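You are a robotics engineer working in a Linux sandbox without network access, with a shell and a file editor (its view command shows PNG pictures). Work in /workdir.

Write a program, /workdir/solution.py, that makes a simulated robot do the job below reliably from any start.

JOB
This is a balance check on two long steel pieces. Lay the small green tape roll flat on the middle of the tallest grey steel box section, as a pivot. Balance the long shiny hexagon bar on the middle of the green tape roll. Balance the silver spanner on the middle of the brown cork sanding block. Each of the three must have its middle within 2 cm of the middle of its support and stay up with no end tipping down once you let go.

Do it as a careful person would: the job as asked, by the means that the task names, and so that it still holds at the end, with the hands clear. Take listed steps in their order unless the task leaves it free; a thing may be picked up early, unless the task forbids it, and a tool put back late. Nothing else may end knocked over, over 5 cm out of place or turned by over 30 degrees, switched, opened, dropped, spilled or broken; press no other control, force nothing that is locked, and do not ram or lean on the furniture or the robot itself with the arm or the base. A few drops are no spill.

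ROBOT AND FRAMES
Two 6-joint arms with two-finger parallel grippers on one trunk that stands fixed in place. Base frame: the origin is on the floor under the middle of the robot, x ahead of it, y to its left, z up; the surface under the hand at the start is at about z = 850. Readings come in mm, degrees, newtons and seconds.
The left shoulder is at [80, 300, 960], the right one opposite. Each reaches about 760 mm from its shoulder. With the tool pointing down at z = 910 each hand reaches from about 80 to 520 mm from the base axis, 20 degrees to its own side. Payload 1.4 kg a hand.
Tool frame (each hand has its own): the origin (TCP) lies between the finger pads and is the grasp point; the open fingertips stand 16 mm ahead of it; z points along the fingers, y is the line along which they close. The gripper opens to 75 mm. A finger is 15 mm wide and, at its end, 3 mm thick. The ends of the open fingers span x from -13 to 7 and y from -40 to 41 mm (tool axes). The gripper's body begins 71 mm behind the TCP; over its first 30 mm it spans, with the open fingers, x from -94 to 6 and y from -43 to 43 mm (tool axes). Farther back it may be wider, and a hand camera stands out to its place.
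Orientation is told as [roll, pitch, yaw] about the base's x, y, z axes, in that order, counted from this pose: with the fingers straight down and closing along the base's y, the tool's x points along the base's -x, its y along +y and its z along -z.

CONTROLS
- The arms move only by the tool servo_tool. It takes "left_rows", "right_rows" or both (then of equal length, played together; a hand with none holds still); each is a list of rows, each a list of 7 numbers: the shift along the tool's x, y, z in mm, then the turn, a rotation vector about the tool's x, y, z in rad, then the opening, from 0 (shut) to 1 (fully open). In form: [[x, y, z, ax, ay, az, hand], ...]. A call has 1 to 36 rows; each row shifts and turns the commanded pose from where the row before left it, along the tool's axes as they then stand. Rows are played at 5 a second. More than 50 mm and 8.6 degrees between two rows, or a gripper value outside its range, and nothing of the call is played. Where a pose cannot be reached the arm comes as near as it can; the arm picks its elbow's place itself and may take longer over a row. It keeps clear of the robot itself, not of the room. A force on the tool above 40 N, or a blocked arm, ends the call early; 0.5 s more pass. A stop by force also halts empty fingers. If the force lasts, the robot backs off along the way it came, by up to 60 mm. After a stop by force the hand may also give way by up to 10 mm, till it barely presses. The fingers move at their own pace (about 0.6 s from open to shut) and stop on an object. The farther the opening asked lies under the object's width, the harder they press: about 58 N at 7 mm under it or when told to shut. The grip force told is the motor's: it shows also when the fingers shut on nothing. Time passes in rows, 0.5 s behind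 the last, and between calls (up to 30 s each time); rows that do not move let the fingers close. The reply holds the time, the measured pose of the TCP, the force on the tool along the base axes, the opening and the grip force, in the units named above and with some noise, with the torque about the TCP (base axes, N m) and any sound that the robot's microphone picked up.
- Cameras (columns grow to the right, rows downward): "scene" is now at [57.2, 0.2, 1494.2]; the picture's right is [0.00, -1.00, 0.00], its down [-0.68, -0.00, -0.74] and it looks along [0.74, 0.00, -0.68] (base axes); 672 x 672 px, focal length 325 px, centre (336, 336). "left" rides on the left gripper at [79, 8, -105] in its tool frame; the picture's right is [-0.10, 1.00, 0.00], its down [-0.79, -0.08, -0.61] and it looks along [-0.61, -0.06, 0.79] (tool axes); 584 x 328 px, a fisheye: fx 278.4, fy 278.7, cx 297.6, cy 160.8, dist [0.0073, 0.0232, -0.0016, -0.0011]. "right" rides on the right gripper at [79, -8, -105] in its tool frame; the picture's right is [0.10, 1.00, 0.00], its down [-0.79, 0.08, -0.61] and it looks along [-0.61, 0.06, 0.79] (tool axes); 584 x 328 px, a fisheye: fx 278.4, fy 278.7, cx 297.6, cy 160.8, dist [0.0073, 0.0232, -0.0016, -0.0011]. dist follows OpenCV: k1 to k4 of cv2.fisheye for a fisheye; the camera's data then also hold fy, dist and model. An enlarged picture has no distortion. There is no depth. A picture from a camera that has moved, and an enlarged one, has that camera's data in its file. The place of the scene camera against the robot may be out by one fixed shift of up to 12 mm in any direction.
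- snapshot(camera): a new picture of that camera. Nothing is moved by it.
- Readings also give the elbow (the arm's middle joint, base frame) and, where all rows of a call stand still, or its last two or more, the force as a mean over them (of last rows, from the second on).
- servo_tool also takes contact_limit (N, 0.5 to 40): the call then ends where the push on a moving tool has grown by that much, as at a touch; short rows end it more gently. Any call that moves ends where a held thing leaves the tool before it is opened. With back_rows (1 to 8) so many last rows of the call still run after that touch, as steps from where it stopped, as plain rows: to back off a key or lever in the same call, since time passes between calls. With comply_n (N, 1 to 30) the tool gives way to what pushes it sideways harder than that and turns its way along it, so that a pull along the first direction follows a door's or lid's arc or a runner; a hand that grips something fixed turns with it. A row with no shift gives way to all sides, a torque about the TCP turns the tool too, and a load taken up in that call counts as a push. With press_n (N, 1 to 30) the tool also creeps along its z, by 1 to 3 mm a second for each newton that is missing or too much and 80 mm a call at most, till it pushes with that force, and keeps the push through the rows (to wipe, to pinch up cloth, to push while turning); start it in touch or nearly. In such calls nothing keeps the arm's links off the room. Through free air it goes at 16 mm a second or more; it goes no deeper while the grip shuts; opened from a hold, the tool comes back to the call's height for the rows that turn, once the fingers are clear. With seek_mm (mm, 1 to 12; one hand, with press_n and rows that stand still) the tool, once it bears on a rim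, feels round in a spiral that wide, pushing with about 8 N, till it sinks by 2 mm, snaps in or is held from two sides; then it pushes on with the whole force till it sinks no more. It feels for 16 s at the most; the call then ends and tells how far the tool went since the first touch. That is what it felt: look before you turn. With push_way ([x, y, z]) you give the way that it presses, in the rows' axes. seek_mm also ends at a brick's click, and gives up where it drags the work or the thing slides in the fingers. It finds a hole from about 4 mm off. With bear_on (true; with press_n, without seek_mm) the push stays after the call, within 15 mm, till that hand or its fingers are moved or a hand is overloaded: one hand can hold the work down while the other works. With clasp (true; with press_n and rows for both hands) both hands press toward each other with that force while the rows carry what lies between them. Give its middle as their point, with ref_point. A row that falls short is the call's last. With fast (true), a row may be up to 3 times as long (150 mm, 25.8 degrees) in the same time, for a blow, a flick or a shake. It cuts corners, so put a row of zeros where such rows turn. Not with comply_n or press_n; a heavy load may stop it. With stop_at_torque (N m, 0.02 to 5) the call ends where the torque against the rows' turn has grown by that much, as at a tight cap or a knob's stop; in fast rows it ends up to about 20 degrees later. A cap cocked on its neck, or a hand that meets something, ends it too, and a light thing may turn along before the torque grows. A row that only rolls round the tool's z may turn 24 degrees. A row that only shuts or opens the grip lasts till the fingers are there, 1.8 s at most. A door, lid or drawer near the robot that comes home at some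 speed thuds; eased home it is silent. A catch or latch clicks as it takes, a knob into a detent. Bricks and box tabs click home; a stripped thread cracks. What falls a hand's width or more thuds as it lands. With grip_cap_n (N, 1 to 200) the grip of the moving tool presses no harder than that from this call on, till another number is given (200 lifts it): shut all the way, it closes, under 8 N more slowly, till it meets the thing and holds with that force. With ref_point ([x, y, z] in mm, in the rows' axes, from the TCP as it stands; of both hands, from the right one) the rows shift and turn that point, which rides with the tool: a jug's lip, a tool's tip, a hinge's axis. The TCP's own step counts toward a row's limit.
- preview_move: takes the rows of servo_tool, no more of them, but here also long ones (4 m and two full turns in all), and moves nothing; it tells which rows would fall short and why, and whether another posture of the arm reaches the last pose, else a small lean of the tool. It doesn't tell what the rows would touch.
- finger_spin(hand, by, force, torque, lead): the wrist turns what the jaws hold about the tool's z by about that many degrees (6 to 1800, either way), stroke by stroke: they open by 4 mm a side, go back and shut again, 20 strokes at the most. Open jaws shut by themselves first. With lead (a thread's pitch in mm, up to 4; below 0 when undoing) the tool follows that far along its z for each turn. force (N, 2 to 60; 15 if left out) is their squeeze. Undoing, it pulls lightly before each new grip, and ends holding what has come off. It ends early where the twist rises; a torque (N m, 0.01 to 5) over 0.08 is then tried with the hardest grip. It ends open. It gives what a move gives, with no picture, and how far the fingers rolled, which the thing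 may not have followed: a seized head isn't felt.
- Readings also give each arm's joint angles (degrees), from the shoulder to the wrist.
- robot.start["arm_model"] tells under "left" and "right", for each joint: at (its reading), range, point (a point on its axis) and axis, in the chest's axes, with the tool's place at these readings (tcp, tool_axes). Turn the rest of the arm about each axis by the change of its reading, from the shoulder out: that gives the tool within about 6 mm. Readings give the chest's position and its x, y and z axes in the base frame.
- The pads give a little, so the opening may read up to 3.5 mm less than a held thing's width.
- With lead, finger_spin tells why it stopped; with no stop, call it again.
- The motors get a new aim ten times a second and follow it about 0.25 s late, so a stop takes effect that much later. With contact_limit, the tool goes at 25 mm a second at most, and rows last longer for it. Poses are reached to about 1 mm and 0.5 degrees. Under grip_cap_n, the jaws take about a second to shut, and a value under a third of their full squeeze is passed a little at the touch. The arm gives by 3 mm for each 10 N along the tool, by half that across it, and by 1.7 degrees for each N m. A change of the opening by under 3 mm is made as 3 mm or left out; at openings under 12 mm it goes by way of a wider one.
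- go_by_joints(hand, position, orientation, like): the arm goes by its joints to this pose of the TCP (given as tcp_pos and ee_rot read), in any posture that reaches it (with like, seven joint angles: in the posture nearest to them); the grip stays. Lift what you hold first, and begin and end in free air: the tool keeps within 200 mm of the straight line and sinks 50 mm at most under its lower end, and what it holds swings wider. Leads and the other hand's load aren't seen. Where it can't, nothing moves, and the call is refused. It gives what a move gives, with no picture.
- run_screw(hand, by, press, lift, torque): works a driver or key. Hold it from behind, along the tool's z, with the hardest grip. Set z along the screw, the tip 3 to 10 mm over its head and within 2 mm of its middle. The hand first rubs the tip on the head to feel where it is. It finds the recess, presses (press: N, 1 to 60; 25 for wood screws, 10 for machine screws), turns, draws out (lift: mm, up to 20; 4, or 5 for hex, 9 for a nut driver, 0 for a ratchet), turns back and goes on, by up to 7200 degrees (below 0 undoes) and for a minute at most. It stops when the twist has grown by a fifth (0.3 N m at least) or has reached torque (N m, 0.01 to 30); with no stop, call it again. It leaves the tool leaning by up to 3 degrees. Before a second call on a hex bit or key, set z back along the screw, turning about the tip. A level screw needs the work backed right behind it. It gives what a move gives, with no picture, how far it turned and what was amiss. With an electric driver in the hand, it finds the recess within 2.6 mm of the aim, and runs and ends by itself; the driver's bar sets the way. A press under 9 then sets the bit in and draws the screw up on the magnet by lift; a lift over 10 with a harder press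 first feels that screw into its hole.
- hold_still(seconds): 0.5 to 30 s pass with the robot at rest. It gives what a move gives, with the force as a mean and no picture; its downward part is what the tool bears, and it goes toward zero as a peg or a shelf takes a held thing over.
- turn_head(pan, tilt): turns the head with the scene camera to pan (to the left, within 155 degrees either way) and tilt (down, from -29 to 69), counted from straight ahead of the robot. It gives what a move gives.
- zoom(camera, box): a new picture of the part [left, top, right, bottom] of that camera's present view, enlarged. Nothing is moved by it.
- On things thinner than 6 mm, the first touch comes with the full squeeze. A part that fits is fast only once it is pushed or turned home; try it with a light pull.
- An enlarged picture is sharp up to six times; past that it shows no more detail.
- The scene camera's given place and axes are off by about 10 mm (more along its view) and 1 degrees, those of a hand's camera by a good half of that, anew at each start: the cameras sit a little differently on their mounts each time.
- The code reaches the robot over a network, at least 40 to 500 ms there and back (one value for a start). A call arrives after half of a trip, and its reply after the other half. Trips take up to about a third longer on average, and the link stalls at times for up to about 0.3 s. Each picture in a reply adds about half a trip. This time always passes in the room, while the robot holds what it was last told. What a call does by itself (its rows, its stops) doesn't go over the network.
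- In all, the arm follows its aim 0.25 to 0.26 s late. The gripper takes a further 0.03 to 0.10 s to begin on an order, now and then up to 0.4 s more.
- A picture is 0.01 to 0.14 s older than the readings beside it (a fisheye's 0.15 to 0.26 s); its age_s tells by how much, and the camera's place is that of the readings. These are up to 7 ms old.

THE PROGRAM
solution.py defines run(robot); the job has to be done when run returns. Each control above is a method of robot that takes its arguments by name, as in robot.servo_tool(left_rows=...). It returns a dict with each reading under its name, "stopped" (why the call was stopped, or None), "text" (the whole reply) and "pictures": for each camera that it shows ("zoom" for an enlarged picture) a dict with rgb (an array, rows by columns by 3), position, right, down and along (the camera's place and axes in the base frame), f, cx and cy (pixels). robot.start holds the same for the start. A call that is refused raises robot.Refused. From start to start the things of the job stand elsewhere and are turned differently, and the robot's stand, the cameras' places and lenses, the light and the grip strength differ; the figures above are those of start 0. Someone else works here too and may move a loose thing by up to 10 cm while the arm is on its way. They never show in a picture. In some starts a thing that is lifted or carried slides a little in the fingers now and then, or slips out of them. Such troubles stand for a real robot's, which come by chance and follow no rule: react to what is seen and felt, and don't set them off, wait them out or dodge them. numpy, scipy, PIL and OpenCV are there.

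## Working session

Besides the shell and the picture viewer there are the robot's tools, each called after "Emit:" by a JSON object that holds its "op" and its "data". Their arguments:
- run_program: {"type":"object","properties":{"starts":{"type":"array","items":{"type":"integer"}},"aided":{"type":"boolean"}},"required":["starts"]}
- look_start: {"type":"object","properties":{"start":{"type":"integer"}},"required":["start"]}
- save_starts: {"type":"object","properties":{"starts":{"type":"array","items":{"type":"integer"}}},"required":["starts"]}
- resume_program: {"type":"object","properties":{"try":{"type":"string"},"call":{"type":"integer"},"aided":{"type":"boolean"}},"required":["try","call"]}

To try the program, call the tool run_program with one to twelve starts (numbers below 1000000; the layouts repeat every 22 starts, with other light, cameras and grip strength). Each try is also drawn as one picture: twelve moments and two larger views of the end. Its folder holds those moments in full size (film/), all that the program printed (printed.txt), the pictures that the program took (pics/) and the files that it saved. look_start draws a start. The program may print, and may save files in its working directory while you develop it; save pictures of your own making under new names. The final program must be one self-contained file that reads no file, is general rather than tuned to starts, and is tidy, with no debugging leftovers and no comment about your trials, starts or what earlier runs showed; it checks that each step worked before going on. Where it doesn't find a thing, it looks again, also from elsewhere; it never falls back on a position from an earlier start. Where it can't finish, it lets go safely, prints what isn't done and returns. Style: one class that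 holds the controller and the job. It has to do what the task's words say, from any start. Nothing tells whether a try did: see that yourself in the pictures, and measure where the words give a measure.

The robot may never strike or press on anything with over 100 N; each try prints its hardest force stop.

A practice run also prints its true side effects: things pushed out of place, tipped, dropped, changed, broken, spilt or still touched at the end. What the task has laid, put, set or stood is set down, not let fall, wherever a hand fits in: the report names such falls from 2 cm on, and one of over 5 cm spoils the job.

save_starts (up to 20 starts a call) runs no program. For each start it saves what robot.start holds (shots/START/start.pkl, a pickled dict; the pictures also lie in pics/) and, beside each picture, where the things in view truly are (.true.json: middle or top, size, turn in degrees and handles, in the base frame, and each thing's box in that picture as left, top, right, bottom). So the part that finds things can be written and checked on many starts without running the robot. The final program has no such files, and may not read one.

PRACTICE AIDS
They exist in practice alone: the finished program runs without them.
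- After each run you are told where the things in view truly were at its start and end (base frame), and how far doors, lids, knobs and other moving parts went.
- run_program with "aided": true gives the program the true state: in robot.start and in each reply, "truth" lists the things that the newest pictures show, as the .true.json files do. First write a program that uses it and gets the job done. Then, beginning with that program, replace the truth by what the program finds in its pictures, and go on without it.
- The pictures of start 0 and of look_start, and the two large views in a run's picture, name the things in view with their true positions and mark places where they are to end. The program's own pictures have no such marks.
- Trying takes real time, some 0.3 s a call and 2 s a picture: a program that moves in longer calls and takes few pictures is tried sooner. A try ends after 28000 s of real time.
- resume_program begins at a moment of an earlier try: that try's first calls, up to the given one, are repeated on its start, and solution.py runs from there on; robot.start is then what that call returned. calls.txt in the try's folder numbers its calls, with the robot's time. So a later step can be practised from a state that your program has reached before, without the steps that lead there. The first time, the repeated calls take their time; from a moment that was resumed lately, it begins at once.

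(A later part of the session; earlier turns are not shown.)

```bash
cd /workdir && sed -n 420,1030p main.py
```

```text
        for (i, j, _), way in zip(cells, ways):
            cv2.scaleAdd(real[i:i + rows, j:j + columns], way.real, score, score)
            cv2.scaleAdd(imaginary[i:i + rows, j:j + columns], way.imag, score, score)
        best_yaw[score > best] = yaw
        best = np.maximum(best, score)
    peaks = np.argwhere(best == cv2.dilate(best, np.ones((7, 7), np.uint8)))
    peaks = peaks[np.argsort(-best[tuple(peaks.T)])]
    return np.c_[corner + 2 * peaks + 0.5, np.full(len(peaks), middle[2]), best_yaw[tuple(peaks.T)]]


def off_colour(name, place, views):
    """How far a thing's upper face at this place is too dark or not green enough, next to the table."""
    length, width, height = SIZE[name]
    face = lattice(np.linspace(-length / 3, length / 3, 12), (-width / 8, width / 8), [0])
    face = put((26 * heading(np.arange(0, 360, 15)) if name == TAPE else face) + [0, 0, height / 2], place)
    found = []
    for view in views:
        pixels = project(view, face)[None]
        usual = np.median(tints(view.rgb[::9, ::9]), axis=(0, 1))
        found.extend(tints(sample(view.rgb, pixels)[sample(view.open, pixels) > 0.9]) - usual)
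    return np.maximum(LEAST_TINT[name] - np.median(found, 0)[::2], 0) @ [0.5, 2] if found else 0.3


# ---------------------------------------------------------------- controller and job

class BalanceCheck:
    """Calibrates cameras and arms on the table's pattern, then carries out and checks each step."""

    def __init__(self, robot):
        self.robot = robot
        self.state = robot.start
        self.arms = {hand: arm_geometry(robot.start, hand) for hand in SIDE}
        self.errors = np.zeros(len(ERROR_SPREAD))
        self.gap = dict.fromkeys(SIDE, FULL_GAP)
        self.places = {}
        self.unseen = list(SIZE)
        self.doubted = {}
        self.tries = Counter()
        self.clutter = np.empty((0, 3))
        self.load = None
        self.head_view = None

    # ------------------------------------------------------------ where the arms are

    def arm_basis(self, hand, point):
        """How the errors of an arm shift and turn a point that rides on its hand."""
        arm, slot = self.arms[hand], SLOT[hand]
        basis = np.zeros((6, len(self.errors)))
        rotation, shift = np.eye(3), np.zeros(3)
        for column, joint in enumerate(JOINTS, slot + 6):
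            axis, pivot = rotation @ arm.axes[joint], rotation @ arm.points[joint] + shift
            basis[:, column] = np.r_[np.cross(axis, point - pivot), axis]
            swing = turn(axis * np.radians(self.state[hand + "_joint angles"][joint] - arm.at[joint]))
            rotation, shift = swing @ rotation, swing @ (shift - pivot) + pivot
        basis[:, slot + 12:slot + 18] = np.eye(6)
        basis[:3, slot + 15:slot + 18] = np.cross(np.eye(3), point - arm.base).T
        return basis

    def tool(self, hand):
        """True position and axes of a tool, and the axes that its readings tell."""
        position = np.array(self.state[hand + "_tcp_pos"], float)
        told = Rotation.from_euler("xyz", self.state[hand + "_ee_rot"], degrees=True).as_matrix() @ TOOL_DOWN
        twist = self.arm_basis(hand, position) @ self.errors
        return position + twist[:3], turn(twist[3:]) @ told, told

    def pose(self, hand):
        position, axes, _ = self.tool(hand)
        return np.r_[position, np.degrees([np.arctan2(-axes[0, 1], axes[1, 1]), np.arctan2(-axes[2, 0], -axes[2, 2])])]

    def polar(self, hand, pose):
        offset = pose[..., :2] - self.arms[hand].base[:2]
        bearing = np.degrees(np.arctan2(offset[..., 1], offset[..., 0]))
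        return np.concatenate([np.stack([bearing, np.linalg.norm(offset, axis=-1)], -1), pose[..., 2:]], -1)

    def cartesian(self, hand, polar):
        flat = self.arms[hand].base[:2] + polar[..., 1:2] * heading(polar[..., 0])[..., :2]
        return np.concatenate([flat, polar[..., 2:]], -1)

    def own_side(self, hand, polar):
        """A pose given in polar form for the left arm, mirrored for the right one."""
        return self.cartesian(hand, np.array(polar, float) * [SIDE[hand], 1, 1, SIDE[hand], 1])

    def reach_margin(self, hand, poses):
        """How far poses are from the end of the arm's reach (mm) or of a joint's range (degrees)."""
        arm, axes = self.arms[hand], tool_axes(poses)
        upper, fore, last = arm.lengths
        wrist = poses[..., :3] + axes @ arm.wrist - arm.base - self.errors[SLOT[hand] + 12:SLOT[hand] + 15]
        radius = np.hypot(wrist[..., 0], wrist[..., 1])
        outward = wrist * [1, 1, 0] / radius[..., None]
        pitch = np.arctan2((axes[..., 2] * outward).sum(-1), axes[..., 2, 2]) % (2 * np.pi)
        across = np.sin(pitch)[..., None] * [0, 0, 1] - np.cos(pitch)[..., None] * outward
        roll = np.arccos(np.clip(-(axes[..., 0] * across).sum(-1), -1, 1))
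        ahead, above = radius - arm.offset - last * np.sin(pitch), wrist[..., 2] - last * np.cos(pitch)
        span = np.hypot(ahead, above)
        elbow = np.arccos(np.clip((span ** 2 - upper ** 2 - fore ** 2) / (2 * upper * fore), -1, 1))
        shoulder = np.arctan2(ahead, above) - np.arctan2(fore * np.sin(elbow), upper + fore * np.cos(elbow))
        return np.minimum.reduce([upper + fore - span, arm.limit[3] - 25 - arm.bend - np.degrees(elbow),
                                  arm.limit[4] - np.abs(np.degrees(pitch - shoulder - elbow) - arm.bend),
                                  arm.limit[6] - 10 - np.degrees(roll)])

    # ------------------------------------------------------------ moving

    def path(self, hand, start, goal, count):
        """Poses from start to goal on an arc about the arm's base."""
        return self.cartesian(hand, np.linspace(self.polar(hand, start), self.polar(hand, goal), count + 1))

    def play(self, hand, rows, **options):
        """Play rows with the present opening; a force stop or a lost load is a setback."""
        rows = [[*map(float, row), self.gap[hand] / FULL_GAP] for row in rows]
        self.state = self.robot.servo_tool(**{hand + "_rows": rows}, **options)
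        if self.load and self.load.hand == hand and not self.holds(hand, self.load.name):
            name, self.load = self.load.name, None
            raise RuntimeError(f"the {name} left the fingers")
        if self.state["stopped"]:
            raise RuntimeError(f"the {hand} arm was stopped: {self.state['stopped']}")

    def holds(self, hand, name):
        least, most = GRIP[name].width
        return least < self.state[hand + "_opening"] < most

    def move(self, hand, goal, step=35):
        """One move by the difference between the tool's pose and the goal."""
        start, (_, axes, told) = self.pose(hand), self.tool(hand)
        lean = Rotation.from_matrix(tool_axes(start).T @ axes).as_rotvec()
        length = np.linalg.norm(np.diff(self.path(hand, start, goal, 8)[:, :3], axis=0), axis=1).sum()
        angle = np.linalg.norm(goal[3:] - start[3:]) + np.degrees(np.linalg.norm(lean))
        rows = max(length / min(step, 16), angle / 4) if self.load else length / step
        count = int(max(min(rows, 35), angle / 7.5)) + 1
        poses = self.path(hand, start, goal, count)
        frames = tool_axes(poses) @ turn(np.linspace(lean, 0, count + 1)) @ axes.T @ told
        shifts = np.einsum("nij,ni->nj", frames[:-1], np.diff(poses[:, :3], axis=0))
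        turns = Rotation.from_matrix(frames[:-1].transpose(0, 2, 1) @ frames[1:]).as_rotvec()
        self.play(hand, np.c_[shifts, turns])

    def settle(self, hand, goal, tolerance, step=35):
        """Move to a pose and repeat the remainder, as joint friction leaves the tool short of it."""
        for _ in range(2 if tolerance > 10 else 7):
            self.move(hand, goal, step)
            miss = self.pose(hand) - goal
            if np.linalg.norm(miss[:3]) < tolerance and np.abs(miss[3:]).max() < tolerance / 2:
                return
        if np.linalg.norm(miss[:3]) > tolerance + 12:
            raise RuntimeError(f"the {hand} arm does not reach its pose")

    def lower(self, hand, goal, beyond):
        """Sink in small steps until the tool is stopped (True) or is so far beyond the goal (False)."""
        lag, last = 0.0, self.pose(hand)
        for _ in range(30):
            height = last[2] - goal[2]
            if height < 0.7 - beyond:
                return False
            drop = min(np.clip(height / 2, 2.5, 8), height + beyond + 0.5)
            steer = 0.7 if height > 4 and lag < 3 else 0.0
            self.move(hand, last + steer * (goal - last) * (1 - UP) - drop * UP, step=4)
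            now = self.pose(hand)
            lag = lag + drop if last[2] - now[2] < 0.25 * drop else 0.0
            last = now
            if lag > (7 if height < 5 else 18) or self.state[hand + "_contact_force"][2] > 8:
                return True
        return True

    def set_gap(self, hand, gap, **options):
        self.gap[hand] = gap
        self.play(hand, np.zeros((4, 6)), **options)

    # ------------------------------------------------------------ planning

    def obstacles(self, *ignored):
        """Clutter and known things, without the ignored ones and those on which they lie."""
        tops = [self.places[name] for name in ignored if name in self.places]
        things = [put(body_points(name), place) for name, place in self.places.items()
                  if not any(top[2] >= place[2] and over(top, name, place, 8) for top in tops)]
        return cKDTree(np.concatenate([self.clutter, *things]))

    def strain(self, hand, poses, spheres, obstacles, room):
        """Cost of poses: it grows near the end of the reach and with less than so much room."""
        centres = poses[..., None, :3] + spheres[:, :3] @ np.swapaxes(tool_axes(poses), -1, -2)
        clear = (obstacles.query(centres, distance_upper_bound=50 + room)[0] - spheres[:, 3]).min(-1)
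        reach = self.reach_margin(hand, poses)
        return ((np.maximum(room - clear, 0) / 8) ** 2 + (np.maximum(15 - reach, 0) / 8) ** 2
                + BLOCKED * (clear < 0) + BLOCKED * (reach < 2) + 5 * np.maximum(-reach, 0))

    def best_route(self, hand, routes):
        """Of routes, each a cost and a list of corners, the corners of the one with the least strain."""
        start, spheres = self.pose(hand), hand_spheres(max(self.gap[hand], self.state[hand + "_opening"]))
        if self.load:
            spheres = np.r_[spheres, load_spheres(self.load.name, self.load.hold, self.load.tilt)]
        obstacles = self.obstacles()

        def total(route):
            cost, corners = route
            legs = np.array([self.path(hand, a, b, 16)[1:] for a, b in zip([start, *corners], corners)])
            strain = self.strain(hand, legs, spheres, obstacles, 35)
            return cost + strain.mean() + strain.max() / 2

        return min(routes, key=total)[1]

    def travel(self, hand, goal, tolerance):
        """Go to a pose on the lowest way that leaves room around the hand and its load."""
        start, routes = self.pose(hand), []
        for rise, pulls in product((0, 35, 70, 105), product((0, 60, 130), repeat=2)):
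            height = max(start[2], goal[2]) + rise
            corners = [self.cartesian(hand, self.polar(hand, end) * (1 - UP) + [0, -pull, height, 0, 0])
                       for end, pull in zip((start, goal), pulls)]
            routes.append((rise / 100 + sum(pulls) / 300, [*corners, goal]))
        for corner in self.best_route(hand, routes)[:-1]:
            if min(np.abs(corner - end).max() for end in (self.pose(hand), goal)) > 8:
                self.settle(hand, corner, 12)
        self.settle(hand, goal, tolerance)

    def lift(self, hand):
        """Raise the load; where something hangs over it, draw it out low first."""
        low = self.pose(hand) + 16 * UP
        routes = [(0, [low + 20 * UP])]
        for way, length in product((180, 90, -90), (60, 110)):
            aside = low + np.r_[length * heading(low[3] + way), 0, 0]
            routes.append((6 + length / 100, [low, aside, aside + 25 * UP]))
        for corner in self.best_route(hand, routes):
            self.settle(hand, corner, 7, step=10)

    def park(self, hand):
        """Draw the empty fingers out upward and fold the arm to its side, out of the head's sight."""
        goal = self.own_side(hand, PARKED)
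        if self.gap[hand] == 0:
            self.set_gap(hand, min(FULL_GAP, max(40, self.state[hand + "_opening"] + 15)))
        if np.abs(self.pose(hand) - goal).max() > 40:
            if self.pose(hand)[2] < goal[2]:
                self.settle(hand, self.pose(hand) + 40 * UP, 12, step=8)
            self.travel(hand, goal, 20)

    def station_cost(self, grip, places, tilt, obstacles, loaded):
        """Cost of coming to each of these places, empty or loaded, with the yaw as the tool's azimuth."""
        work, spheres = holding_pose(places, tilt, grip.hold), hand_spheres(GRIP[grip.name].gap)
        if loaded:
            spheres = np.r_[spheres, load_spheres(grip.name, grip.hold, grip.tilt)]
        poses = np.stack([work, work + 35 * UP, backed(work, *(NEAR_LOOK if loaded else FAR_LOOK))])
        askew = work[:, 3] - self.polar(grip.hand, work)[:, 0]
        return self.strain(grip.hand, poses, spheres, obstacles, 25).max(0) + (askew / 40) ** 2

    def grips(self, name):
        """All ways to hold a thing, with what each costs."""
        for hand, tilt, shift in product(SIDE, range(15, 46, 3), GRIP[name].shifts):
            if tilt <= 39 or name == TAPE or shift > 20:
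                cost = ((tilt - 20) / 12) ** 2 + (shift / 12) ** 2
                yield Record(name=name, hand=hand, tilt=tilt, shift=shift, hold=planned_hold(name, tilt, shift)), cost

    def best_station(self, grip, places, obstacles, loaded):
        """The cheapest of these places for a grip: its cost, the place and the tool's tilt there."""
        options = []
        for extra in (0, 5) if loaded else (0,):
            cost = self.station_cost(grip, places, grip.tilt + extra, obstacles, loaded)
            options.append((cost.min() + (extra / 2.5) ** 2, places[cost.argmin()], grip.tilt + extra))
        return min(options, key=lambda option: option[0])

    def takes(self, name):
        """A thing's place with each azimuth from which it can be taken."""
        x, y, z, yaw = self.places[name]
        azimuths = np.arange(-110, 111, 5) if name == TAPE else (yaw + np.array([0, 180]) + 180) % 360 - 180
        return lattice([x], [y], [z], azimuths)

    def seats(self, name):
        """A thing's place on the middle of its support, at each azimuth."""
        x, y, z, _ = self.places[SUPPORT[name]]
        return lattice([x], [y], [z + (SIZE[SUPPORT[name]][2] + SIZE[name][2]) / 2], np.arange(-110, 111, 5))

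    def table_spots(self, name):
        """Places on the table, amid the things that are known to stand on it."""
        known = np.array(list(self.places.values()))
        low, high = known[:, :2].min(0), known[:, :2].max(0)
< truncated lines 270-304 >
...}:
            basis[:, slot:slot + 6] = np.kron(np.eye(2), axes.T)
        view = Record(rgb=rgb, edges=edge_field(rgb), open=np.ones(rgb.shape[:2], np.float32), eye=eye, axes=axes,
                      basis=basis, dist=picture.get("dist"), centre=np.array([picture["cx"], picture["cy"]]),
                      focal=np.array([picture["f"], picture.get("fy", picture["f"])]))
        return corrected(view, self.errors)

    def hand_view(self, hand):
        """A picture from a hand at rest, without the parts that the gripper and its load cover."""
        self.state = self.robot.hold_still(seconds=0.5)
        view = self.view(self.robot.snapshot(camera=hand)["pictures"][hand], hand)
        position, axes, _ = self.tool(hand)
        bodies = hand_bodies(self.state[hand + "_opening"])
        if self.load:
            points = body_points(self.load.name) * ([1, 0.7, 1] if self.load.name == SPANNER else 1)
            bodies.append(self.load.hold + points @ tool_axes(np.array([0, 0, 0, 0, self.load.tilt])))
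        return hidden(view, [position + body @ axes.T for body in bodies])

    def turn_head(self, pan):
        self.state = self.robot.turn_head(pan=pan, tilt=HEAD_TILT)
        self.state = self.robot.hold_still(seconds=0.5)
        self.head_view = self.view(self.robot.snapshot(camera="scene")["pictures"]["scene"], pan)

    def zoom(self, point, span, pan=0):
        """An enlarged picture from the head, about so wide around a point."""
        view = self.head_view
        size = view.rgb.shape[0]
        half = min(view.focal[0] * span / 2 / ((point - view.eye) @ view.axes[2]), size / 2)
        middle = np.clip(project(view, np.asarray(point, float)), half, size - half)
        box = [int(value) for value in (*(middle - half), *(middle + half))]
        return self.view(self.robot.zoom(camera="scene", box=box)["pictures"]["zoom"], pan)

    def table_views(self, pan=0):
        middles = (-430, 470, 20) if pan == 0 else (np.sign(pan) * 450, -np.sign(pan) * 70)
        return [self.zoom([560, y, TABLE], 640 if pan == 0 else 720, pan) for y in middles]

    def calibrate(self, higher):
        """Find the errors of cameras and arms from the table's pattern, and map what stands on the table."""
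        self.errors, groups = np.zeros_like(self.errors), []
        for hand in SIDE:
            self.settle(hand, self.pose(hand) * (1 - UP) + (TABLE + 100) * UP, 12)
            self.settle(hand, self.pose(hand) * [1, 1, 1, 1, 0] + [0, 0, 50, 0, 15], 12)
            self.settle(hand, self.own_side(hand, PARKED), 20)
        for hand in SIDE:
            for polar in CALIBRATION_POSES:
                self.settle(hand, self.own_side(hand, polar) + higher * UP, 25, step=45)
                groups.append([self.hand_view(hand)])
            self.settle(hand, self.own_side(hand, PARKED), 20)
        for pan in HEAD_PANS:
            self.turn_head(pan)
            groups.append(self.table_views(pan))
        held = self.fit_errors(groups[-1], groups[:-1])
        *turned, front = ([corrected(view, self.errors) for view in views] for views in groups[-3:])
        points = standing_points(front, turned)
        self.clutter = np.r_[points, points[points[:, 2] > TABLE + 100] + [0, 0, 100]]
        return all((views >= 8).sum() >= 4 for views in np.reshape(held[:-2], (2, -1)))

    def fit_errors(self, front, groups):
        """Fit the errors, coarsely and then finely; returns how many matches hold in each group of views."""
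        for reach, step, scales in ((48, 24, (24, 12, 6, 3)), (10, 14, (4, 2))):
            picture, seen = from_above([corrected(view, self.errors) for view in front])
            pattern, links = texture(picture), []
            for views in groups:
                picture, part = from_above([corrected(view, self.errors) for view in views])
                eye = views[0].eye
                rows, columns = np.ogrid[:MAP_SHAPE[0], :MAP_SHAPE[1]]
                steep = np.hypot(rows + MAP_CORNER[0] - eye[0], columns + MAP_CORNER[1] - eye[1]) < 2 * (eye[2] - TABLE)
                pairs = match_patches(texture(picture), pattern, part & seen & steep, reach, step)
                links.append([(view, (points - origin) @ rotation)
                              for view, points in zip((views[0], front[0]), pairs.transpose(1, 0, 2))
                              for origin, rotation in [twist_at(view, self.errors)]])
            self.errors, held = solve_errors(links, self.errors, scales)
        return held

    # ------------------------------------------------------------ looking for things

    def find(self, name, views):
        """Search the views for a thing on the table or on its support, and note where it is."""
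        half, support, eye = SIZE[name][2] / 2, SUPPORT.get(name), views[0].eye
        places = candidates(name, views, (550, 0, TABLE + half), (240, 700))
        places = places[np.min([self.polar(hand, places)[:, 1] for hand in SIDE], 0) < 730]
        if support in self.places:
            base = self.places[support]
            upper = candidates(name, views, self.seats(name)[0], (80, 80))
            places = np.r_[upper[over(upper, support, base, 8)][:2], places[~over(places, support, base, 0)]]
        guesses, found = [(place, 0) for place in places[:8]], []
        if name in self.places:
            guesses.append((self.places[name], 0.12))
        for place, trust in guesses:
            nearer = [put(body_points(other), at) for other, at in self.places.items() if other != name
                      and at[2] > place[2] and np.linalg.norm(at[:3] - eye) < np.linalg.norm(place[:3] - eye)]
            clear = [hidden(view, nearer) for view in views]
            place, score = refine(name, place, clear)
            found.append((score + trust - off_colour(name, place, clear), place))
        score, place = max(found, key=lambda guess: guess[0], default=(0, None))
        if score > FOUND:
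            self.places[name] = place
        return score > FOUND

    def viewpoints(self):
        """Views of the table: from the head twice, then from several poses of each hand."""
        yield self.table_views()
        yield self.table_views()
        for hand in SIDE:
            for polar in SEARCH_POSES:
                self.travel(hand, self.own_side(hand, polar), 20)
                yield [self.hand_view(hand)]
            self.park(hand)

    def survey(self):
        """Find every thing anew, with the hands clear before and after."""
        for hand in SIDE:
            self.park(hand)
        self.unseen = list(SIZE)
        for views in self.viewpoints():
            self.unseen = [name for name in self.unseen if not self.find(name, views)]
            if not self.unseen:
                break
        for hand in SIDE:
            self.park(hand)

    def confirm(self, hand, name):
        """Whether a hand's camera sees a thing where it is expected; its place is then made more exact."""
        views, expected = [self.hand_view(hand)], self.places[name]
        place, score = refine(name, expected, views, stiffness=0.002)
        slid = place + np.outer(np.r_[-110:-25:2, 26:110:2], np.r_[heading(place[3]), 0])
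        if score > max(CONFIRMED, agreement(name, slid, views).max() - 0.08):
            ahead, shift = np.r_[heading(self.pose(hand)[3]), 0], place - expected
            self.places[name] = expected + 0.8 * shift - 0.45 * (shift @ ahead) * ahead
            return True
        if name in self.doubted and np.linalg.norm((self.doubted[name] - expected)[:3]) < 8:
            return True
        self.doubted[name] = expected
        return False

    def follow(self, hand, support):
        """Back off with the load and look again for a support that is not where it was."""
        start = self.pose(hand)
        for aside in (0, 70, -70):
            self.travel(hand, backed(start, 70, 45, aside), 15)
            for views in (self.table_views(), [self.hand_view(hand)]):
                if all(self.find(name, views) for name in (SUPPORT.get(support), support) if name):
                    return support not in SUPPORT or self.miss(support) < ACCEPTED
        return False

    # ------------------------------------------------------------ taking and leaving

    def take(self, grip, azimuth):
        """Pick a thing up, checking its place with the hand's camera on the way in."""
        hand, name = grip.hand, grip.name
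        offset = azimuth - self.places[name][3]

        def work():
            return holding_pose(self.places[name] + [0, 0, 0, offset], grip.tilt, grip.hold)

        self.gap[hand] = GRIP[name].gap
        for go, station, tolerance in ((self.travel, FAR_LOOK, 15), (self.settle, NEAR_LOOK, 8)):
            go(hand, backed(work(), *station), tolerance)
            if not self.confirm(hand, name):
                raise RuntimeError(f"the {name} is no longer where it was")
        self.settle(hand, backed(work(), *HOVER), 3, step=10)
        self.lower(hand, work(), 0 if GRIP[name].tips else 6)
        if self.pose(hand)[2] > work()[2] + 7:
            raise RuntimeError(f"the fingers did not get down beside the {name}")
        self.set_gap(hand, 0, grip_cap_n=GRIP[name].force)
        if not self.holds(hand, name):
            raise RuntimeError(f"the fingers did not close on the {name}")
        position, axes, _ = self.tool(hand)
        hold = (self.places.pop(name)[:3] - position) @ axes * [1, 0, 1]
        self.load = Record(hand=hand, name=name, tilt=grip.tilt, hold=hold)
        self.lift(hand)

    def seat(self):
        """Set the held thing down on the middle of its support."""
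        load, hand, support = self.load, self.load.hand, SUPPORT[self.load.name]
        for _ in range(3):
            cost, place, tilt = self.best_station(load, self.seats(load.name), self.obstacles(support), True)
            if cost > BLOCKED:
                break
            self.travel(hand, backed(holding_pose(place, tilt, load.hold), *NEAR_LOOK), 8)
            if self.confirm(hand, support):
                return self.set_down(holding_pose(np.r_[self.seats(load.name)[0, :3], place[3]], tilt, load.hold))
            if not self.follow(hand, support):
                break
        raise RuntimeError(f"the {load.name} cannot be brought to the {support}")

    def set_aside(self, spot=None):
        """Set the held thing down on the table: on this spot, or else on the freest one."""
        load, hand = self.load, self.load.hand
        spots = self.table_spots(load.name) if spot is None else spot[None]
        _, place, tilt = self.best_station(load, spots, self.obstacles(), True)
        work = holding_pose(place, tilt, load.hold)
        self.travel(hand, work + 35 * UP, 8)
        self.set_down(work)

    def set_down(self, work):
        """Lower the load until it is borne, then let go."""
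        name, hand = self.load.name, self.load.hand
        self.settle(hand, backed(work, *HOVER), 3, step=10)
        if not self.lower(hand, work, 10) or self.pose(hand)[2] > work[2] + 14:
            raise RuntimeError(f"the {name} did not come to rest at the height of its seat")
        self.release()

    def release(self):
        """Ease off and open the fingers bit by bit, so that the thing settles between them."""
        load, hand = self.load, self.load.hand
        self.move(hand, self.pose(hand) + 4 * UP)
        position, axes, _ = self.tool(hand)
        self.places[load.name] = np.r_[position + axes @ load.hold, self.pose(hand)[3]]
        self.load, width = None, self.state[hand + "_opening"]
        for gap in np.unique(np.minimum(width + np.array([1, 4.5, 8, 12, FULL_GAP]), GRIP[load.name].gap)):
            self.set_gap(hand, gap)

    # ------------------------------------------------------------ the job

    def miss(self, name):
        """How far a thing's middle is from its seat on its support."""
        if name in self.unseen or SUPPORT[name] in self.unseen:
            return np.inf
        return np.linalg.norm((self.places[name] - self.seats(name)[0])[:3])

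    def next_move(self):
        """The thing to move next and whether it goes to its seat; None if nothing more can be done."""
        for name, support in SUPPORT.items():
            covered = name == TAPE and self.miss(BAR) < SIZE[TAPE][0] / 2
            limit = ACCEPTED if covered or self.tries[name] > 2 else CENTRED
            ready = support not in SUPPORT or self.miss(support) < ACCEPTED
            if ready and limit < self.miss(name) < np.inf and self.tries[name] < TRIES:
                return (BAR, False) if covered else (name, True)
        return None

    def transfer(self, name, seated):
        """Bring a thing to its seat, or to a spot of the table from which it goes on later."""
        self.tries[name] += 1
        grip, azimuth, spot = self.plan(name, seated)
        self.take(grip, azimuth)
        if spot is None:
            self.seat()
        else:
            self.set_aside(spot)

    def prepare(self):
        """Calibrate, find the things, and keep as clutter only what is none of them."""
        for higher in (0, 15, 30):
            if self.calibrate(higher):
                break
        else:
            raise RuntimeError("the cameras could not be matched with the table")
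        self.survey()
        for name, place in self.places.items():
            self.clutter = self.clutter[cKDTree(put(body_points(name), place)).query(self.clutter)[0] > 25]

    def work(self):
        """Move things until a look at the table shows nothing more to do."""
        self.prepare()
        for turn_number in range(3 * TRIES):
            try:
                if self.load:
                    self.set_aside()
                if turn_number:
                    self.survey()
                move = self.next_move()
                if move is None:
                    return
                self.unseen.append(move[0])
                self.transfer(*move)
            except (RuntimeError, self.robot.Refused) as setback:
                print(f"Setback: {setback}.")

    def let_go(self):
        """Put down whatever is still held, right where it is, and clear the hands."""
        if self.load:
            pose = self.pose(self.load.hand)
            self.lower(self.load.hand, pose * (1 - UP) + TABLE * UP, 0)
            self.release()
        for hand in SIDE:
            self.park(hand)

    def run(self):
        for part in (self.work, self.let_go):
            try:
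                part()
            except (RuntimeError, self.robot.Refused) as trouble:
                print(f"Stopped: {trouble}.")
        for name, support in SUPPORT.items():
            if self.miss(name) < ACCEPTED:
                print(f"The {name} lies on the {support}, {self.miss(name):.0f} mm from its middle.")
            else:
                print(f"Not done: the {name} was not seen to lie on the middle of the {support}.")


def run(robot):
    BalanceCheck(robot).run()
```

```bash
cd /workdir && cat hooks.py && cat dev.py
```

```text
import pickle, time, traceback, builtins, io
NAMES={TAPE:'insulating tape',BOX:'tall box section',BAR:'hexagon bar',SPANNER:'spanner',CORK:'sanding block'}
BUF=io.StringIO(); OUT=[]
def print(*a,**k):
    builtins.print(*a,**k,file=BUF)
    if str(a[0]).startswith(('Setback','Stopped','Not done','Trace')): OUT.append(str(a[0])[:70])
class Spy:
    def __init__(s,robot):
        s.r=robot; s.log=[('start',{},robot.start)]; s.start=robot.start; s.Refused=robot.Refused; s.tag=''; s.T={}; s.note(robot.start)
    def note(s,rep):
        for t in rep.get('truth') or []: s.T[t['name']]=t
    def __getattr__(s,n):
        def call(**k):
            rep=getattr(s.r,n)(**k); s.note(rep); s.log.append((n,dict(k,tag=s.tag),{a:b for a,b in rep.items() if a!='pictures'})); return rep
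        return call
def gauge(picture):
    g=blur(cv2.cvtColor(picture,cv2.COLOR_RGB2GRAY).astype(np.float32),1); T=np.ones((41,41),np.float32); cv2.circle(T,(20,20),14,0,-1)
    r=cv2.matchTemplate(g,T,cv2.TM_CCOEFF_NORMED); pk=np.argwhere((r==cv2.dilate(r,np.ones((31,31))))&(r>0.75))+20+MAP_CORNER
    pk=pk[(pk[:,0]<960)&(pk[:,0]>560)]; tr=np.round(pk/50)*50
    return cv2.estimateAffinePartial2D(tr.astype(np.float32),pk.astype(np.float32),ransacReprojThreshold=2)[0]
_refine=refine; LAST=[]
def refine(*a,**k):
    r=_refine(*a,**k); LAST.append(r); return r
def slim(v): return {k:(x.astype(bool) if k=='open' else x) for k,x in vars(v).items() if k!='edges'}
class Logged(BalanceCheck):
    M=None
    def true(s,n):
        t=s.robot.T.get(NAMES[n])
        if t is None or s.M is None: return np.full(4,np.nan)
        c=t['centre']; return np.r_[s.M@[c[0],c[1],1],c[2]+(0.5 if n in(TAPE,SPANNER) else 0),t['yaw']+np.degrees(np.arctan2(s.M[1,0],s.M[0,0]))]
    def keep(s,kind,name,views,hand=None):
        s.shots.append(dict(kind=kind,name=name,views=[slim(v) for v in views],hand=hand,load=s.load and vars(s.load),tool=hand and s.tool(hand),true={n:s.true(n) for n in NAMES},places=dict(s.places),call=len(s.robot.log)-1,opening=hand and s.state[hand+'_opening']))
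    def hand_view(s,hand):
        s.last_view=super().hand_view(hand); return s.last_view
    def fit_errors(s,front,groups):
        pickle.dump(([slim(v) for v in front],[[slim(v) for v in g] for g in groups]),open('cal.pkl','wb'))
        r=super().fit_errors(front,groups); np.save('err.npy',s.errors); print('held',r)
        try: s.M=gauge(from_above([corrected(v,s.errors) for v in front])[0])
        except Exception: pass
        return r
    def find(s,name,views):
        if not s.shots or s.shots[-1]['views'][0]['rgb'] is not views[0].rgb: s.keep('scene',None,views)
        LAST.clear(); r=super().find(name,views); p=s.places.get(name)
        sc=[x[1] for x in LAST if x[0] is p]; e=(p-s.true(name))[:3] if p is not None else None
        print(f'  find {name[:4]} {r} {sc[0] if sc else max([x[1] for x in LAST]):.2f} err',None if e is None else np.round(e).tolist())
        if not r or np.linalg.norm(e)>8: OUT.append(f'find {name[:4]} {r} {None if e is None else np.round(e).tolist()}')
        return r
    def confirm(s,hand,name):
        old=s.places[name]; r=super().confirm(hand,name); s.keep('hand',name,[s.last_view],hand); s.shots[-1]['places'][name]=old; p,a,_=s.tool(hand)
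        print(f'   confirm {name[:4]} {r} {LAST[-1][1]:.2f} shift',np.round(s.places[name]-old,1)[:2],'err',np.round(s.places[name]-s.true(name),1)[:2],'call',len(s.robot.log)-1)
        if s.load:
            t=s.robot.T.get(NAMES[s.load.name]); d=(s.true(s.load.name)[:3]-p)-a@s.load.hold; az=s.pose(hand)[3]
            print('   inhand',s.load.name[:4],np.round([d@heading(az),d@heading(az+90),d[2]],1),t and t['tilt'],s.state[hand+'_opening'])
        return r
    def plan(s,name,seated):
        r=super().plan(name,seated); g=r[0]; print(name,g.hand,'tilt',g.tilt,'shift',g.shift,'az',round(r[1]),'spot',r[2],'call',len(s.robot.log)-1); return r
    def lower(s,hand,goal,beyond):
        s.robot.tag='lower'; n=len(s.robot.log); r=super().lower(hand,goal,beyond); s.robot.tag=''
        print('   lower',r,np.round(s.pose(hand)-goal,1),'n',len(s.robot.log)-n,'Fz',[x[2][hand+'_contact_force'][2] for x in s.robot.log[-4:] if hand+'_contact_force' in x[2]]); return r
def run(robot):
    spy=Spy(robot); job=Logged(spy); job.shots=[]; t0=time.process_time()
    try: job.run()
    except Exception: print(traceback.format_exc())
    finally:
        spy.log[0]=('start',{},{a:b for a,b in robot.start.items() if a!='pictures'})
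        pickle.dump(spy.log,open('log.pkl','wb')); pickle.dump(job.shots,open('shots.pkl','wb')); np.save('clutter.npy',job.clutter)
        print('cpu',time.process_time()-t0); open('out.txt','w').write(BUF.getvalue()); builtins.print(OUT,[round(float(job.miss(n)),1) for n in SUPPORT])
from main import *
import main,pickle,glob,json,time,os
from kin import truth
NAMES={TAPE:'insulating tape',BOX:'tall box section',BAR:'hexagon bar',SPANNER:'spanner',CORK:'sanding block'}
def load(d,refit=False):
    log=pickle.load(open(d+'/log.pkl','rb')); job=BalanceCheck(Record(start=log[0][2]))
    f,g=pickle.load(open(d+'/cal.pkl','rb')); front=[Record(**v) for v in f]; groups=[[Record(**v) for v in x] for x in g]
    if refit or not os.path.exists(d+'/err.npy'):
        job.links,job.held=job.fit_errors(front,groups); np.save(d+'/err.npy',job.errors)
    job.errors=np.load(d+'/err.npy'); job.n=int(d.split('start')[-1]); job.T=truth(job.n%22)
    return job,front,groups,log
def gauge(picture):
    """affine true->map from the hole grid"""
    g=blur(cv2.cvtColor(picture,cv2.COLOR_RGB2GRAY).astype(np.float32),1); T=np.ones((41,41),np.float32); cv2.circle(T,(20,20),14,0,-1)
    r=cv2.matchTemplate(g,T,cv2.TM_CCOEFF_NORMED); pk=np.argwhere((r==cv2.dilate(r,np.ones((31,31))))&(r>0.8))+20+MAP_CORNER
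    pk=pk[(pk[:,0]<960)&(pk[:,0]>560)]; tr=np.round(pk/50)*50
    M,inl=cv2.estimateAffinePartial2D(tr.astype(np.float32),pk.astype(np.float32),ransacReprojThreshold=2)
    return M,int(inl.sum())
def show(name,img): cv2.imwrite('/workdir/view/'+name+'.png',np.ascontiguousarray(img[...,::-1]))
RUNS=sorted(glob.glob('/workdir/runs/009_*')+glob.glob('/workdir/runs/010_*'))
def shots(d):
    err=np.load(d+'/err.npy'); S=pickle.load(open(d+'/shots.pkl','rb'))
    for s in S: s['views']=[corrected(Record(**v),err) for v in s['views']]
    return S
def draw(v,name,place,col=(0,255,255),k=1,img=None,EDGES=None):
    import see
    m=see.EDGES[name]; img=cv2.resize(v.rgb,None,fx=k,fy=k,interpolation=cv2.INTER_CUBIC) if img is None else img
    P=put(m[:,:3],place); t,a,b=(put(m[:,j:j+3],place*[0,0,0,1]) for j in (3,6,9)); s=v.eye-P
    aside=np.cross(t,s); P=P+aside*m[:,12:13]/np.linalg.norm(aside,axis=1,keepdims=True)
    vis=(np.maximum((a*s).sum(1),(b*s).sum(1))>0)
    for p,w in zip(project(v,P[vis]),m[vis,13]):
        if np.abs(p).max()<5000: cv2.circle(img,tuple(((p+.5)*k-.5).round().astype(int).tolist()),1,col if w>0 else (255,0,0),-1)
    return img
```

```bash
cd /workdir && sed -n 685,728p main.py; cat runs/013_start157/out.txt; ls runs/013_start157
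```

```text
    def table_spots(self, name):
        """Places on the table, amid the things that are known to stand on it."""
        known = np.array(list(self.places.values()))
        low, high = known[:, :2].min(0), known[:, :2].max(0)
        return lattice(np.arange(low[0] + 25, high[0] + 26, 45), np.arange(low[1], high[1] + 1, 45),
                       [TABLE + SIZE[name][2] / 2], np.arange(-60, 61, 20))

    def plan(self, name, seated):
        """A grip and its azimuth, and a spot of the table if the thing is not to go straight to its seat."""
        around, beside = self.obstacles(name), self.obstacles(name, SUPPORT[name])
        options = []
        for grip, cost in self.grips(name):
            take_cost, take, _ = self.best_station(grip, self.takes(name), around, False)
            seat_cost = self.best_station(grip, self.seats(name), beside, True)[0] if seated else 0
            options.append(Record(grip=grip, azimuth=take[3], first=cost + take_cost, second=cost + seat_cost,
                                  direct=cost + take_cost + seat_cost))
        best = min(options, key=lambda option: option.direct)
        if seated and best.direct < 40:
            return best.grip, best.azimuth, None
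        spots, around = self.table_spots(name), self.obstacles()
        options = [option for option in options if option.grip.tilt % 2]
        costs = np.array([self.station_cost(option.grip, spots, option.grip.tilt, around, True) for option in options])
        first = costs + [[option.first] for option in options]
        total = first.min(0) + (costs + [[option.second] for option in options]).min(0)
        if seated and best.direct < min(total.min() + 30, BLOCKED):
            return best.grip, best.azimuth, None
        if total.min() > BLOCKED:
            raise RuntimeError(f"no way was found to move the {name}")
        best = options[first[:, total.argmin()].argmin()]
        return best.grip, best.azimuth, spots[total.argmin()]

    # ------------------------------------------------------------ pictures and calibration

    def view(self, picture, owner):
        """A picture with its camera's data; the owner is a hand or the head's pan."""
        eye, axes = np.array(picture["position"], float), np.array([picture[k] for k in ("right", "down", "along")])
        rgb = np.ascontiguousarray(picture["rgb"], np.uint8)
        basis = self.arm_basis(owner, eye) if owner in SIDE else np.zeros((6, len(self.errors)))
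        for slot in {SLOT[owner], SLOT[owner if owner in SIDE else 0]}:
            basis[:, slot:slot + 6] = np.kron(np.eye(2), axes.T)
        view = Record(rgb=rgb, edges=edge_field(rgb), open=np.ones(rgb.shape[:2], np.float32), eye=eye, axes=axes,
                      basis=basis, dist=picture.get("dist"), centre=np.array([picture["cx"], picture["cy"]]),
                      focal=np.array([picture["f"], picture.get("fy", picture["f"])]))
        return corrected(view, self.errors)
held [378, 472, 324, 350, 306, 75, 213, 189, 118, 379, 232, 339, 307, 157, 164, 183, 2450, 2701]
  find tall True 0.75 err [1.0, -1.0, 0.0]
  find cork True 0.81 err [1.0, 2.0, 0.0]
  find tape True 0.94 err [1.0, -0.0, 0.0]
  find hexa True 0.71 err [0.0, -1.0, -0.0]
  find span True 0.75 err [-1.0, 1.0, 0.0]
tape roll right tilt 30 shift 0 az 0 spot None call 75
   confirm tape True 0.94 shift [ 0.2 -0. ] err [ 1.7 -0.3] call 80
   confirm tape True 0.91 shift [-0.5 -0.6] err [ 1.2 -0.9] call 83
   lower False [ 0.3  0.1 -0.9  0.1 -0.1] n 5 Fz [0.6, 1.8, 1.0, 2.4]
Setback: the tape roll left the fingers.
  find tall True 0.77 err [1.0, 0.0, 0.0]
  find cork True 0.81 err [1.0, 1.0, 0.0]
  find tape True 0.94 err [1.0, -0.0, 0.0]
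  find hexa True 0.70 err [0.0, -1.0, -0.0]
  find span True 0.76 err [-1.0, 1.0, 0.0]
tape roll right tilt 30 shift 0 az 0 spot None call 98
   confirm tape True 0.94 shift [0. 0.] err [ 0.9 -0.2] call 103
   confirm tape True 0.91 shift [-0.3 -0.6] err [ 0.7 -0.9] call 106
   lower False [-0.7  1.2 -0.5  0.1 -0.2] n 5 Fz [1.5, 1.6, 3.9, 3.0]
   confirm tall True 0.84 shift [-0.2 -2. ] err [ 1.1 -1.9] call 121
   inhand tape [-3.3  3.  -1.6] 1 59.8
   lower True [1.6 0.  0.7 0.  1. ] n 8 Fz [1.1, 2.8, 4.9, 5.1]
  find tall True 0.78 err [2.0, -0.0, 0.0]
  find cork True 0.81 err [1.0, 1.0, 0.0]
  find tape True 0.82 err [-5.0, 6.0, 11.0]
  find hexa True 0.71 err [0.0, -1.0, -0.0]
  find span True 0.76 err [-1.0, 1.0, 0.0]
tape roll right tilt 30 shift 0 az -15 spot None call 148
   confirm tape True 0.82 shift [-3.4 -3.4] err [-8.6  2.2] call 152
   confirm tape True 0.63 shift [-0.8 -1. ] err [-9.4  1.2] call 155
   lower False [-0.  -0.5 -3.2  0.1 -0.9] n 2 Fz [-5.3, 2.0, 2.6]
   confirm tall True 0.83 shift [0.2 0.4] err [1.9 0.1] call 165
   inhand tape [  9.3   0.8 -10.7] 1 59.2
   lower True [ 6.9 -1.3  7.3 -0.   3.4] n 7 Fz [6.4, 6.4, 7.3, 7.9]
  find tall True 0.81 err [1.0, -0.0, 0.0]
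  find cork True 0.81 err [1.0, 1.0, 0.0]
  find tape True 0.90 err [-6.0, 4.0, 8.0]
  find hexa True 0.71 err [0.0, -0.0, -0.0]
  find span True 0.76 err [-1.0, 1.0, 0.0]
hexagon bar right tilt 39 shift 0 az 0 spot None call 186
   confirm hexa True 0.74 shift [ 0.2 -0. ] err [ 0.6 -0. ] call 191
   confirm hexa True 0.75 shift [ 0.7 -3. ] err [ 1.3 -3. ] call 194
   lower False [ 0.9  0.3  0.2 -0.1  0. ] n 5 Fz [1.8, 0.4, 2.9, 0.7]
Setback: the hexagon bar left the fingers.
  find tall True 0.81 err [1.0, -0.0, 0.0]
  find cork True 0.81 err [1.0, 2.0, 0.0]
  find tape True 0.90 err [-6.0, 4.0, 8.0]
  find hexa True 0.79 err [0.0, -0.0, 0.0]
  find span True 0.76 err [-1.0, 1.0, 0.0]
hexagon bar right tilt 36 shift 0 az -1 spot None call 215
   confirm hexa True 0.69 shift [-0.5 -0.6] err [-0.4 -0.7] call 220
   confirm hexa True 0.58 shift [-0.  -2.4] err [-0.4 -3.1] call 223
   lower False [-0.3 -0.6 -1.7  0.2 -0.2] n 5 Fz [0.7, 3.3, 2.7, -0.5]
   confirm tape True 0.90 shift [-0.4 -2.4] err [-6.2  2.1] call 242
   inhand hexa [-0.7  3.  -2.1] 29 15.0
   lower True [ 2.2 -1.3 -4.9 -0.1  0.2] n 6 Fz [-0.4, 1.1, 0.6, 1.6]
  find tall True 0.80 err [1.0, 0.0, 0.0]
  find cork True 0.81 err [1.0, 1.0, 0.0]
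  find tape True 0.85 err [-5.0, 4.0, 8.0]
  find hexa True 0.70 err [-1.0, 2.0, 3.0]
  find span True 0.75 err [-1.0, 1.0, 0.0]
spanner right tilt 30 shift 0 az -1 spot None call 263
   confirm span True 0.77 shift [ 0.5 -2.4] err [-0.4 -1.1] call 268
   confirm span True 0.77 shift [ 0.2 -0.6] err [-0.2 -1.7] call 271
   lower True [ 0.2  0.3 -2.2  0.2  0.4] n 9 Fz [4.7, 5.2, 7.5, 7.9]
Setback: the spanner left the fingers.
  find tall True 0.78 err [1.0, 0.0, 0.0]
  find cork True 0.81 err [1.0, 1.0, 0.0]
  find tape True 0.87 err [-6.0, 3.0, 8.0]
  find hexa True 0.71 err [-1.0, 2.0, 3.0]
  find span True 0.75 err [-0.0, 1.0, 0.0]
spanner right tilt 30 shift 0 az -1 spot None call 291
   confirm span True 0.74 shift [-0.  -1.8] err [-0.2 -0.8] call 296
   confirm span True 0.74 shift [-0.  -1.2] err [-0.3 -2. ] call 299
   lower True [-0.2 -0.7 -2.4  0.  -0.2] n 9 Fz [3.1, 6.1, 6.0, 9.3]
   confirm cork True 0.78 shift [-0.4  0.1] err [0.7 0.9] call 318
   inhand span [ 0.4  1.7 -2.6] 2 12.3
   lower True [ 2.4  2.   1.8 -0.1  0.6] n 6 Fz [-2.8, 0.6, 1.8, 4.0]
  find tall True 0.79 err [1.0, 0.0, 0.0]
  find cork True 0.80 err [1.0, 2.0, 0.0]
  find tape True 0.87 err [-6.0, 3.0, 8.0]
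  find hexa True 0.71 err [-1.0, 2.0, 3.0]
  find span True 0.67 err [-1.0, -1.0, 4.0]
The tape roll lies on the tall box section, 16 mm from its middle.
The hexagon bar lies on the tape roll, 5 mm from its middle.
The spanner lies on the cork block, 3 mm from its middle.
cpu 59.081942292
cal.pkl
calls.txt
clutter.npy
err.npy
film
film.png
log.pkl
out.txt
pics
printed.txt
shots.pkl
solution.py
```

```bash
cd /workdir && cat runs/013_start137/out.txt; cat runs/013_start126/out.txt
```

```text
held [492, 363, 368, 361, 217, 147, 404, 375, 244, 268, 157, 149, 331, 116, 269, 203, 2426, 2579]
  find tall True 0.84 err [-1.0, 1.0, 0.0]
  find cork True 0.79 err [0.0, -0.0, 0.0]
  find tape True 0.90 err [1.0, -1.0, 0.0]
  find hexa True 0.87 err [3.0, 1.0, -0.0]
  find span True 0.76 err [-0.0, 1.0, 0.0]
tape roll right tilt 21 shift 0 az 45 spot None call 75
   confirm tape True 0.94 shift [ 1.1 -0.1] err [ 2.4 -0.6] call 80
   confirm tape True 0.89 shift [0.3 0.2] err [ 2.7 -0.4] call 84
   lower False [-0.5  1.2 -0.6  0.1  0.5] n 5 Fz [1.3, 1.9, 2.0, 0.7]
Setback: the tape roll left the fingers.
  find tall True 0.84 err [-1.0, 1.0, 0.0]
  find cork True 0.78 err [0.0, -0.0, 0.0]
  find tape True 0.90 err [2.0, -1.0, 0.0]
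  find hexa True 0.87 err [3.0, 0.0, -0.0]
  find span True 0.77 err [-0.0, 1.0, 0.0]
tape roll right tilt 21 shift 0 az 45 spot None call 100
   confirm tape True 0.94 shift [0.7 0.1] err [ 2.5 -1. ] call 105
   confirm tape True 0.89 shift [0.7 0.1] err [ 3.2 -0.9] call 108
   lower False [ 0.7  1.4 -1.   0.   0.2] n 6 Fz [0.4, 1.9, 1.4, 1.6]
   confirm tall True 0.48 shift [-0.5 -0.4] err [-1.   0.1] call 122
   inhand tape [ -2.1   4.6 -11.3] 2 60.5
   lower True [ 3.5 -0.  10.1 -0.3  1.9] n 5 Fz [2.5, 6.0, 6.8, 8.8]
  find tall True 0.81 err [-1.0, 1.0, 0.0]
  find cork True 0.79 err [0.0, -0.0, 0.0]
  find tape True 0.90 err [-5.0, 1.0, 10.0]
  find hexa True 0.88 err [3.0, 0.0, -0.0]
  find span True 0.77 err [-0.0, 1.0, 0.0]
hexagon bar right tilt 33 shift 0 az 1 spot None call 143
   confirm hexa True 0.78 shift [ 0.8 -0.6] err [ 3.5 -0.3] call 148
   confirm hexa True 0.81 shift [0.8 0. ] err [ 4.3 -0.3] call 151
   lower False [ 0.2 -0.7 -0.3 -0.  -0.3] n 3 Fz [-0.2, 2.3, 1.5, 2.8]
   confirm tape True 0.75 shift [-0.5 -3.3] err [-5.6 -2.5] call 163
   inhand hexa [-3.4  3.2 -0.9] 0 13.3
   lower True [ 5.3  3.1 -7.5  0.3  1.2] n 11 Fz [-0.2, 0.3, 1.2, 4.0]
  find tall True 0.79 err [-1.0, 1.0, 0.0]
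  find cork True 0.79 err [0.0, -0.0, 0.0]
  find tape True 0.88 err [-4.0, 1.0, 10.0]
  find hexa True 0.76 err [-1.0, -1.0, 3.0]
  find span True 0.77 err [-0.0, 1.0, 0.0]
spanner left tilt 21 shift 0 az 0 spot None call 188
   confirm span True 0.75 shift [ 0.3 -1.2] err [ 0.  -0.2] call 192
   confirm span True 0.74 shift [0.5 0. ] err [ 0.5 -0.2] call 195
   lower True [-0.5 -0.9 -0.4  0.  -0. ] n 8 Fz [3.1, 4.6, 7.0, 7.7]
Setback: the spanner left the fingers.
  find tall True 0.80 err [-0.0, 1.0, 0.0]
  find cork True 0.77 err [0.0, -1.0, 0.0]
  find tape True 0.89 err [-4.0, 1.0, 10.0]
  find hexa True 0.76 err [-1.0, 0.0, 3.0]
  find span True 0.73 err [1.0, 2.0, 0.0]
spanner left tilt 33 shift 0 az -2 spot None call 216
   confirm span True 0.76 shift [ 0.2 -0.6] err [1.1 1.1] call 220
   confirm span True 0.78 shift [ 0.2 -0.6] err [1.3 0.5] call 223
   lower True [-0.3 -0.1 -0.1  0.2 -0.2] n 7 Fz [3.7, 6.3, 5.5, 10.1]
   confirm cork True 0.72 shift [-0.2  1. ] err [0.1 0.1] call 239
   inhand span [ 0.5  0.  -1. ] 1 12.2
   lower True [4.7 2.8 0.3 0.  1.7] n 8 Fz [2.3, 2.8, 2.4, 0.8]
  find tall True 0.80 err [-0.0, 1.0, 0.0]
  find cork True 0.73 err [0.0, 1.0, 0.0]
  find tape True 0.89 err [-4.0, 1.0, 10.0]
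  find hexa True 0.75 err [-1.0, 0.0, 3.0]
  find span True 0.63 err [0.0, -1.0, 3.0]
The tape roll lies on the tall box section, 12 mm from its middle.
The hexagon bar lies on the tape roll, 8 mm from its middle.
The spanner lies on the cork block, 7 mm from its middle.
cpu 49.96917316
held [390, 467, 350, 350, 323, 100, 262, 277, 276, 339, 196, 388, 302, 150, 291, 293, 2466, 2645]
  find tall True 0.68 err [0.0, -1.0, 0.0]
  find cork True 0.79 err [0.0, 0.0, 0.0]
  find tape True 0.94 err [2.0, -2.0, 0.0]
  find hexa True 0.77 err [2.0, -1.0, -0.0]
  find span True 0.78 err [-0.0, 1.0, 0.0]
tape roll right tilt 45 shift 0 az 5 spot None call 75
   confirm tape True 0.93 shift [ 0.3 -0.6] err [ 2.7 -2.1] call 79
   confirm tape True 0.93 shift [ 0.5 -0.1] err [ 3.2 -2.2] call 83
   lower False [ 0.   0.4 -1.5  0.1 -0.3] n 5 Fz [2.1, 1.6, 1.3, 1.5]
   confirm tall True 0.68 shift [ 0.2 -1.4] err [ 0.5 -2.4] call 97
   inhand tape [-5.2  2.9 -3.4] 5 59.4
   lower True [4.4 1.  6.2 0.2 2. ] n 7 Fz [3.0, 1.1, 1.7, 6.5]
  find tall True 0.66 err [0.0, -1.0, 0.0]
  find cork True 0.80 err [0.0, 0.0, 0.0]
  find tape True 0.92 err [-4.0, 1.0, 7.0]
  find hexa True 0.77 err [2.0, -1.0, -0.0]
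  find span True 0.77 err [-0.0, 1.0, 0.0]
hexagon bar right tilt 45 shift 24 az 0 spot None call 119
   confirm hexa True 0.72 shift [ 0.5 -0.6] err [ 2.6 -1.6] call 124
   confirm hexa True 0.69 shift [0.8 0.6] err [ 3.4 -1.1] call 127
   lower False [ 0.7 -0.6  0.5  0.2 -0.1] n 4 Fz [2.0, 2.7, 1.0, 1.5]
   confirm tape True 0.82 shift [-0.5 -1.8] err [-4.7 -0.9] call 141
   inhand hexa [-3.8  2.1 -0.8] 1 13.3
   lower True [ 5.3  0.9 -5.1  0.   1.7] n 11 Fz [-2.7, -1.3, 0.5, 0.8]
  find tall True 0.63 err [4.0, -1.0, 0.0]
  find cork True 0.79 err [0.0, 0.0, 0.0]
  find tape True 0.89 err [-5.0, -0.0, 7.0]
  find hexa True 0.72 err [0.0, 1.0, 3.0]
  find span True 0.78 err [-0.0, 1.0, 0.0]
spanner left tilt 21 shift 0 az 0 spot None call 171
   confirm span True 0.75 shift [ 0.3 -0.6] err [-0.1  0.2] call 175
   confirm span True 0.73 shift [0.2 1.2] err [0.2 1.4] call 178
   lower True [ 1.   0.6 -0.2  0.1  0.2] n 7 Fz [1.4, 3.5, 6.4, 7.0]
Setback: the spanner left the fingers.
  find tall True 0.64 err [4.0, -1.0, 0.0]
  find cork True 0.80 err [0.0, 0.0, 0.0]
  find tape True 0.89 err [-5.0, -0.0, 7.0]
  find hexa True 0.72 err [-1.0, 0.0, 3.0]
  find span True 0.79 err [0.0, 0.0, 0.0]
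spanner left tilt 21 shift 0 az 4 spot None call 196
   confirm span True 0.76 shift [0.2 0.6] err [0.3 0.7] call 200
   confirm span True 0.72 shift [0.2 0.6] err [0.5 1.3] call 203
   lower True [-0.1  2.2 -0.1  0.2 -0.1] n 8 Fz [2.6, 4.5, 7.1, 9.2]
   confirm cork True 0.86 shift [-0.2  2.5] err [-0.   2.8] call 219
   inhand span [-0.9 -2.7  0. ] 0 12.5
   lower True [ 2.9  0.5 -0.5 -0.1  1.1] n 8 Fz [1.5, 2.4, 4.5, 4.5]
  find tall True 0.63 err [3.0, -1.0, 0.0]
  find cork True 0.79 err [-0.0, -1.0, 0.0]
  find tape True 0.90 err [-5.0, -0.0, 7.0]
  find hexa True 0.72 err [-1.0, 0.0, 3.0]
  find span True 0.57 err [-0.0, 1.0, 2.0]
The tape roll lies on the tall box section, 10 mm from its middle.
The hexagon bar lies on the tape roll, 4 mm from its middle.
The spanner lies on the cork block, 4 mm from its middle.
cpu 42.854115965000005
```

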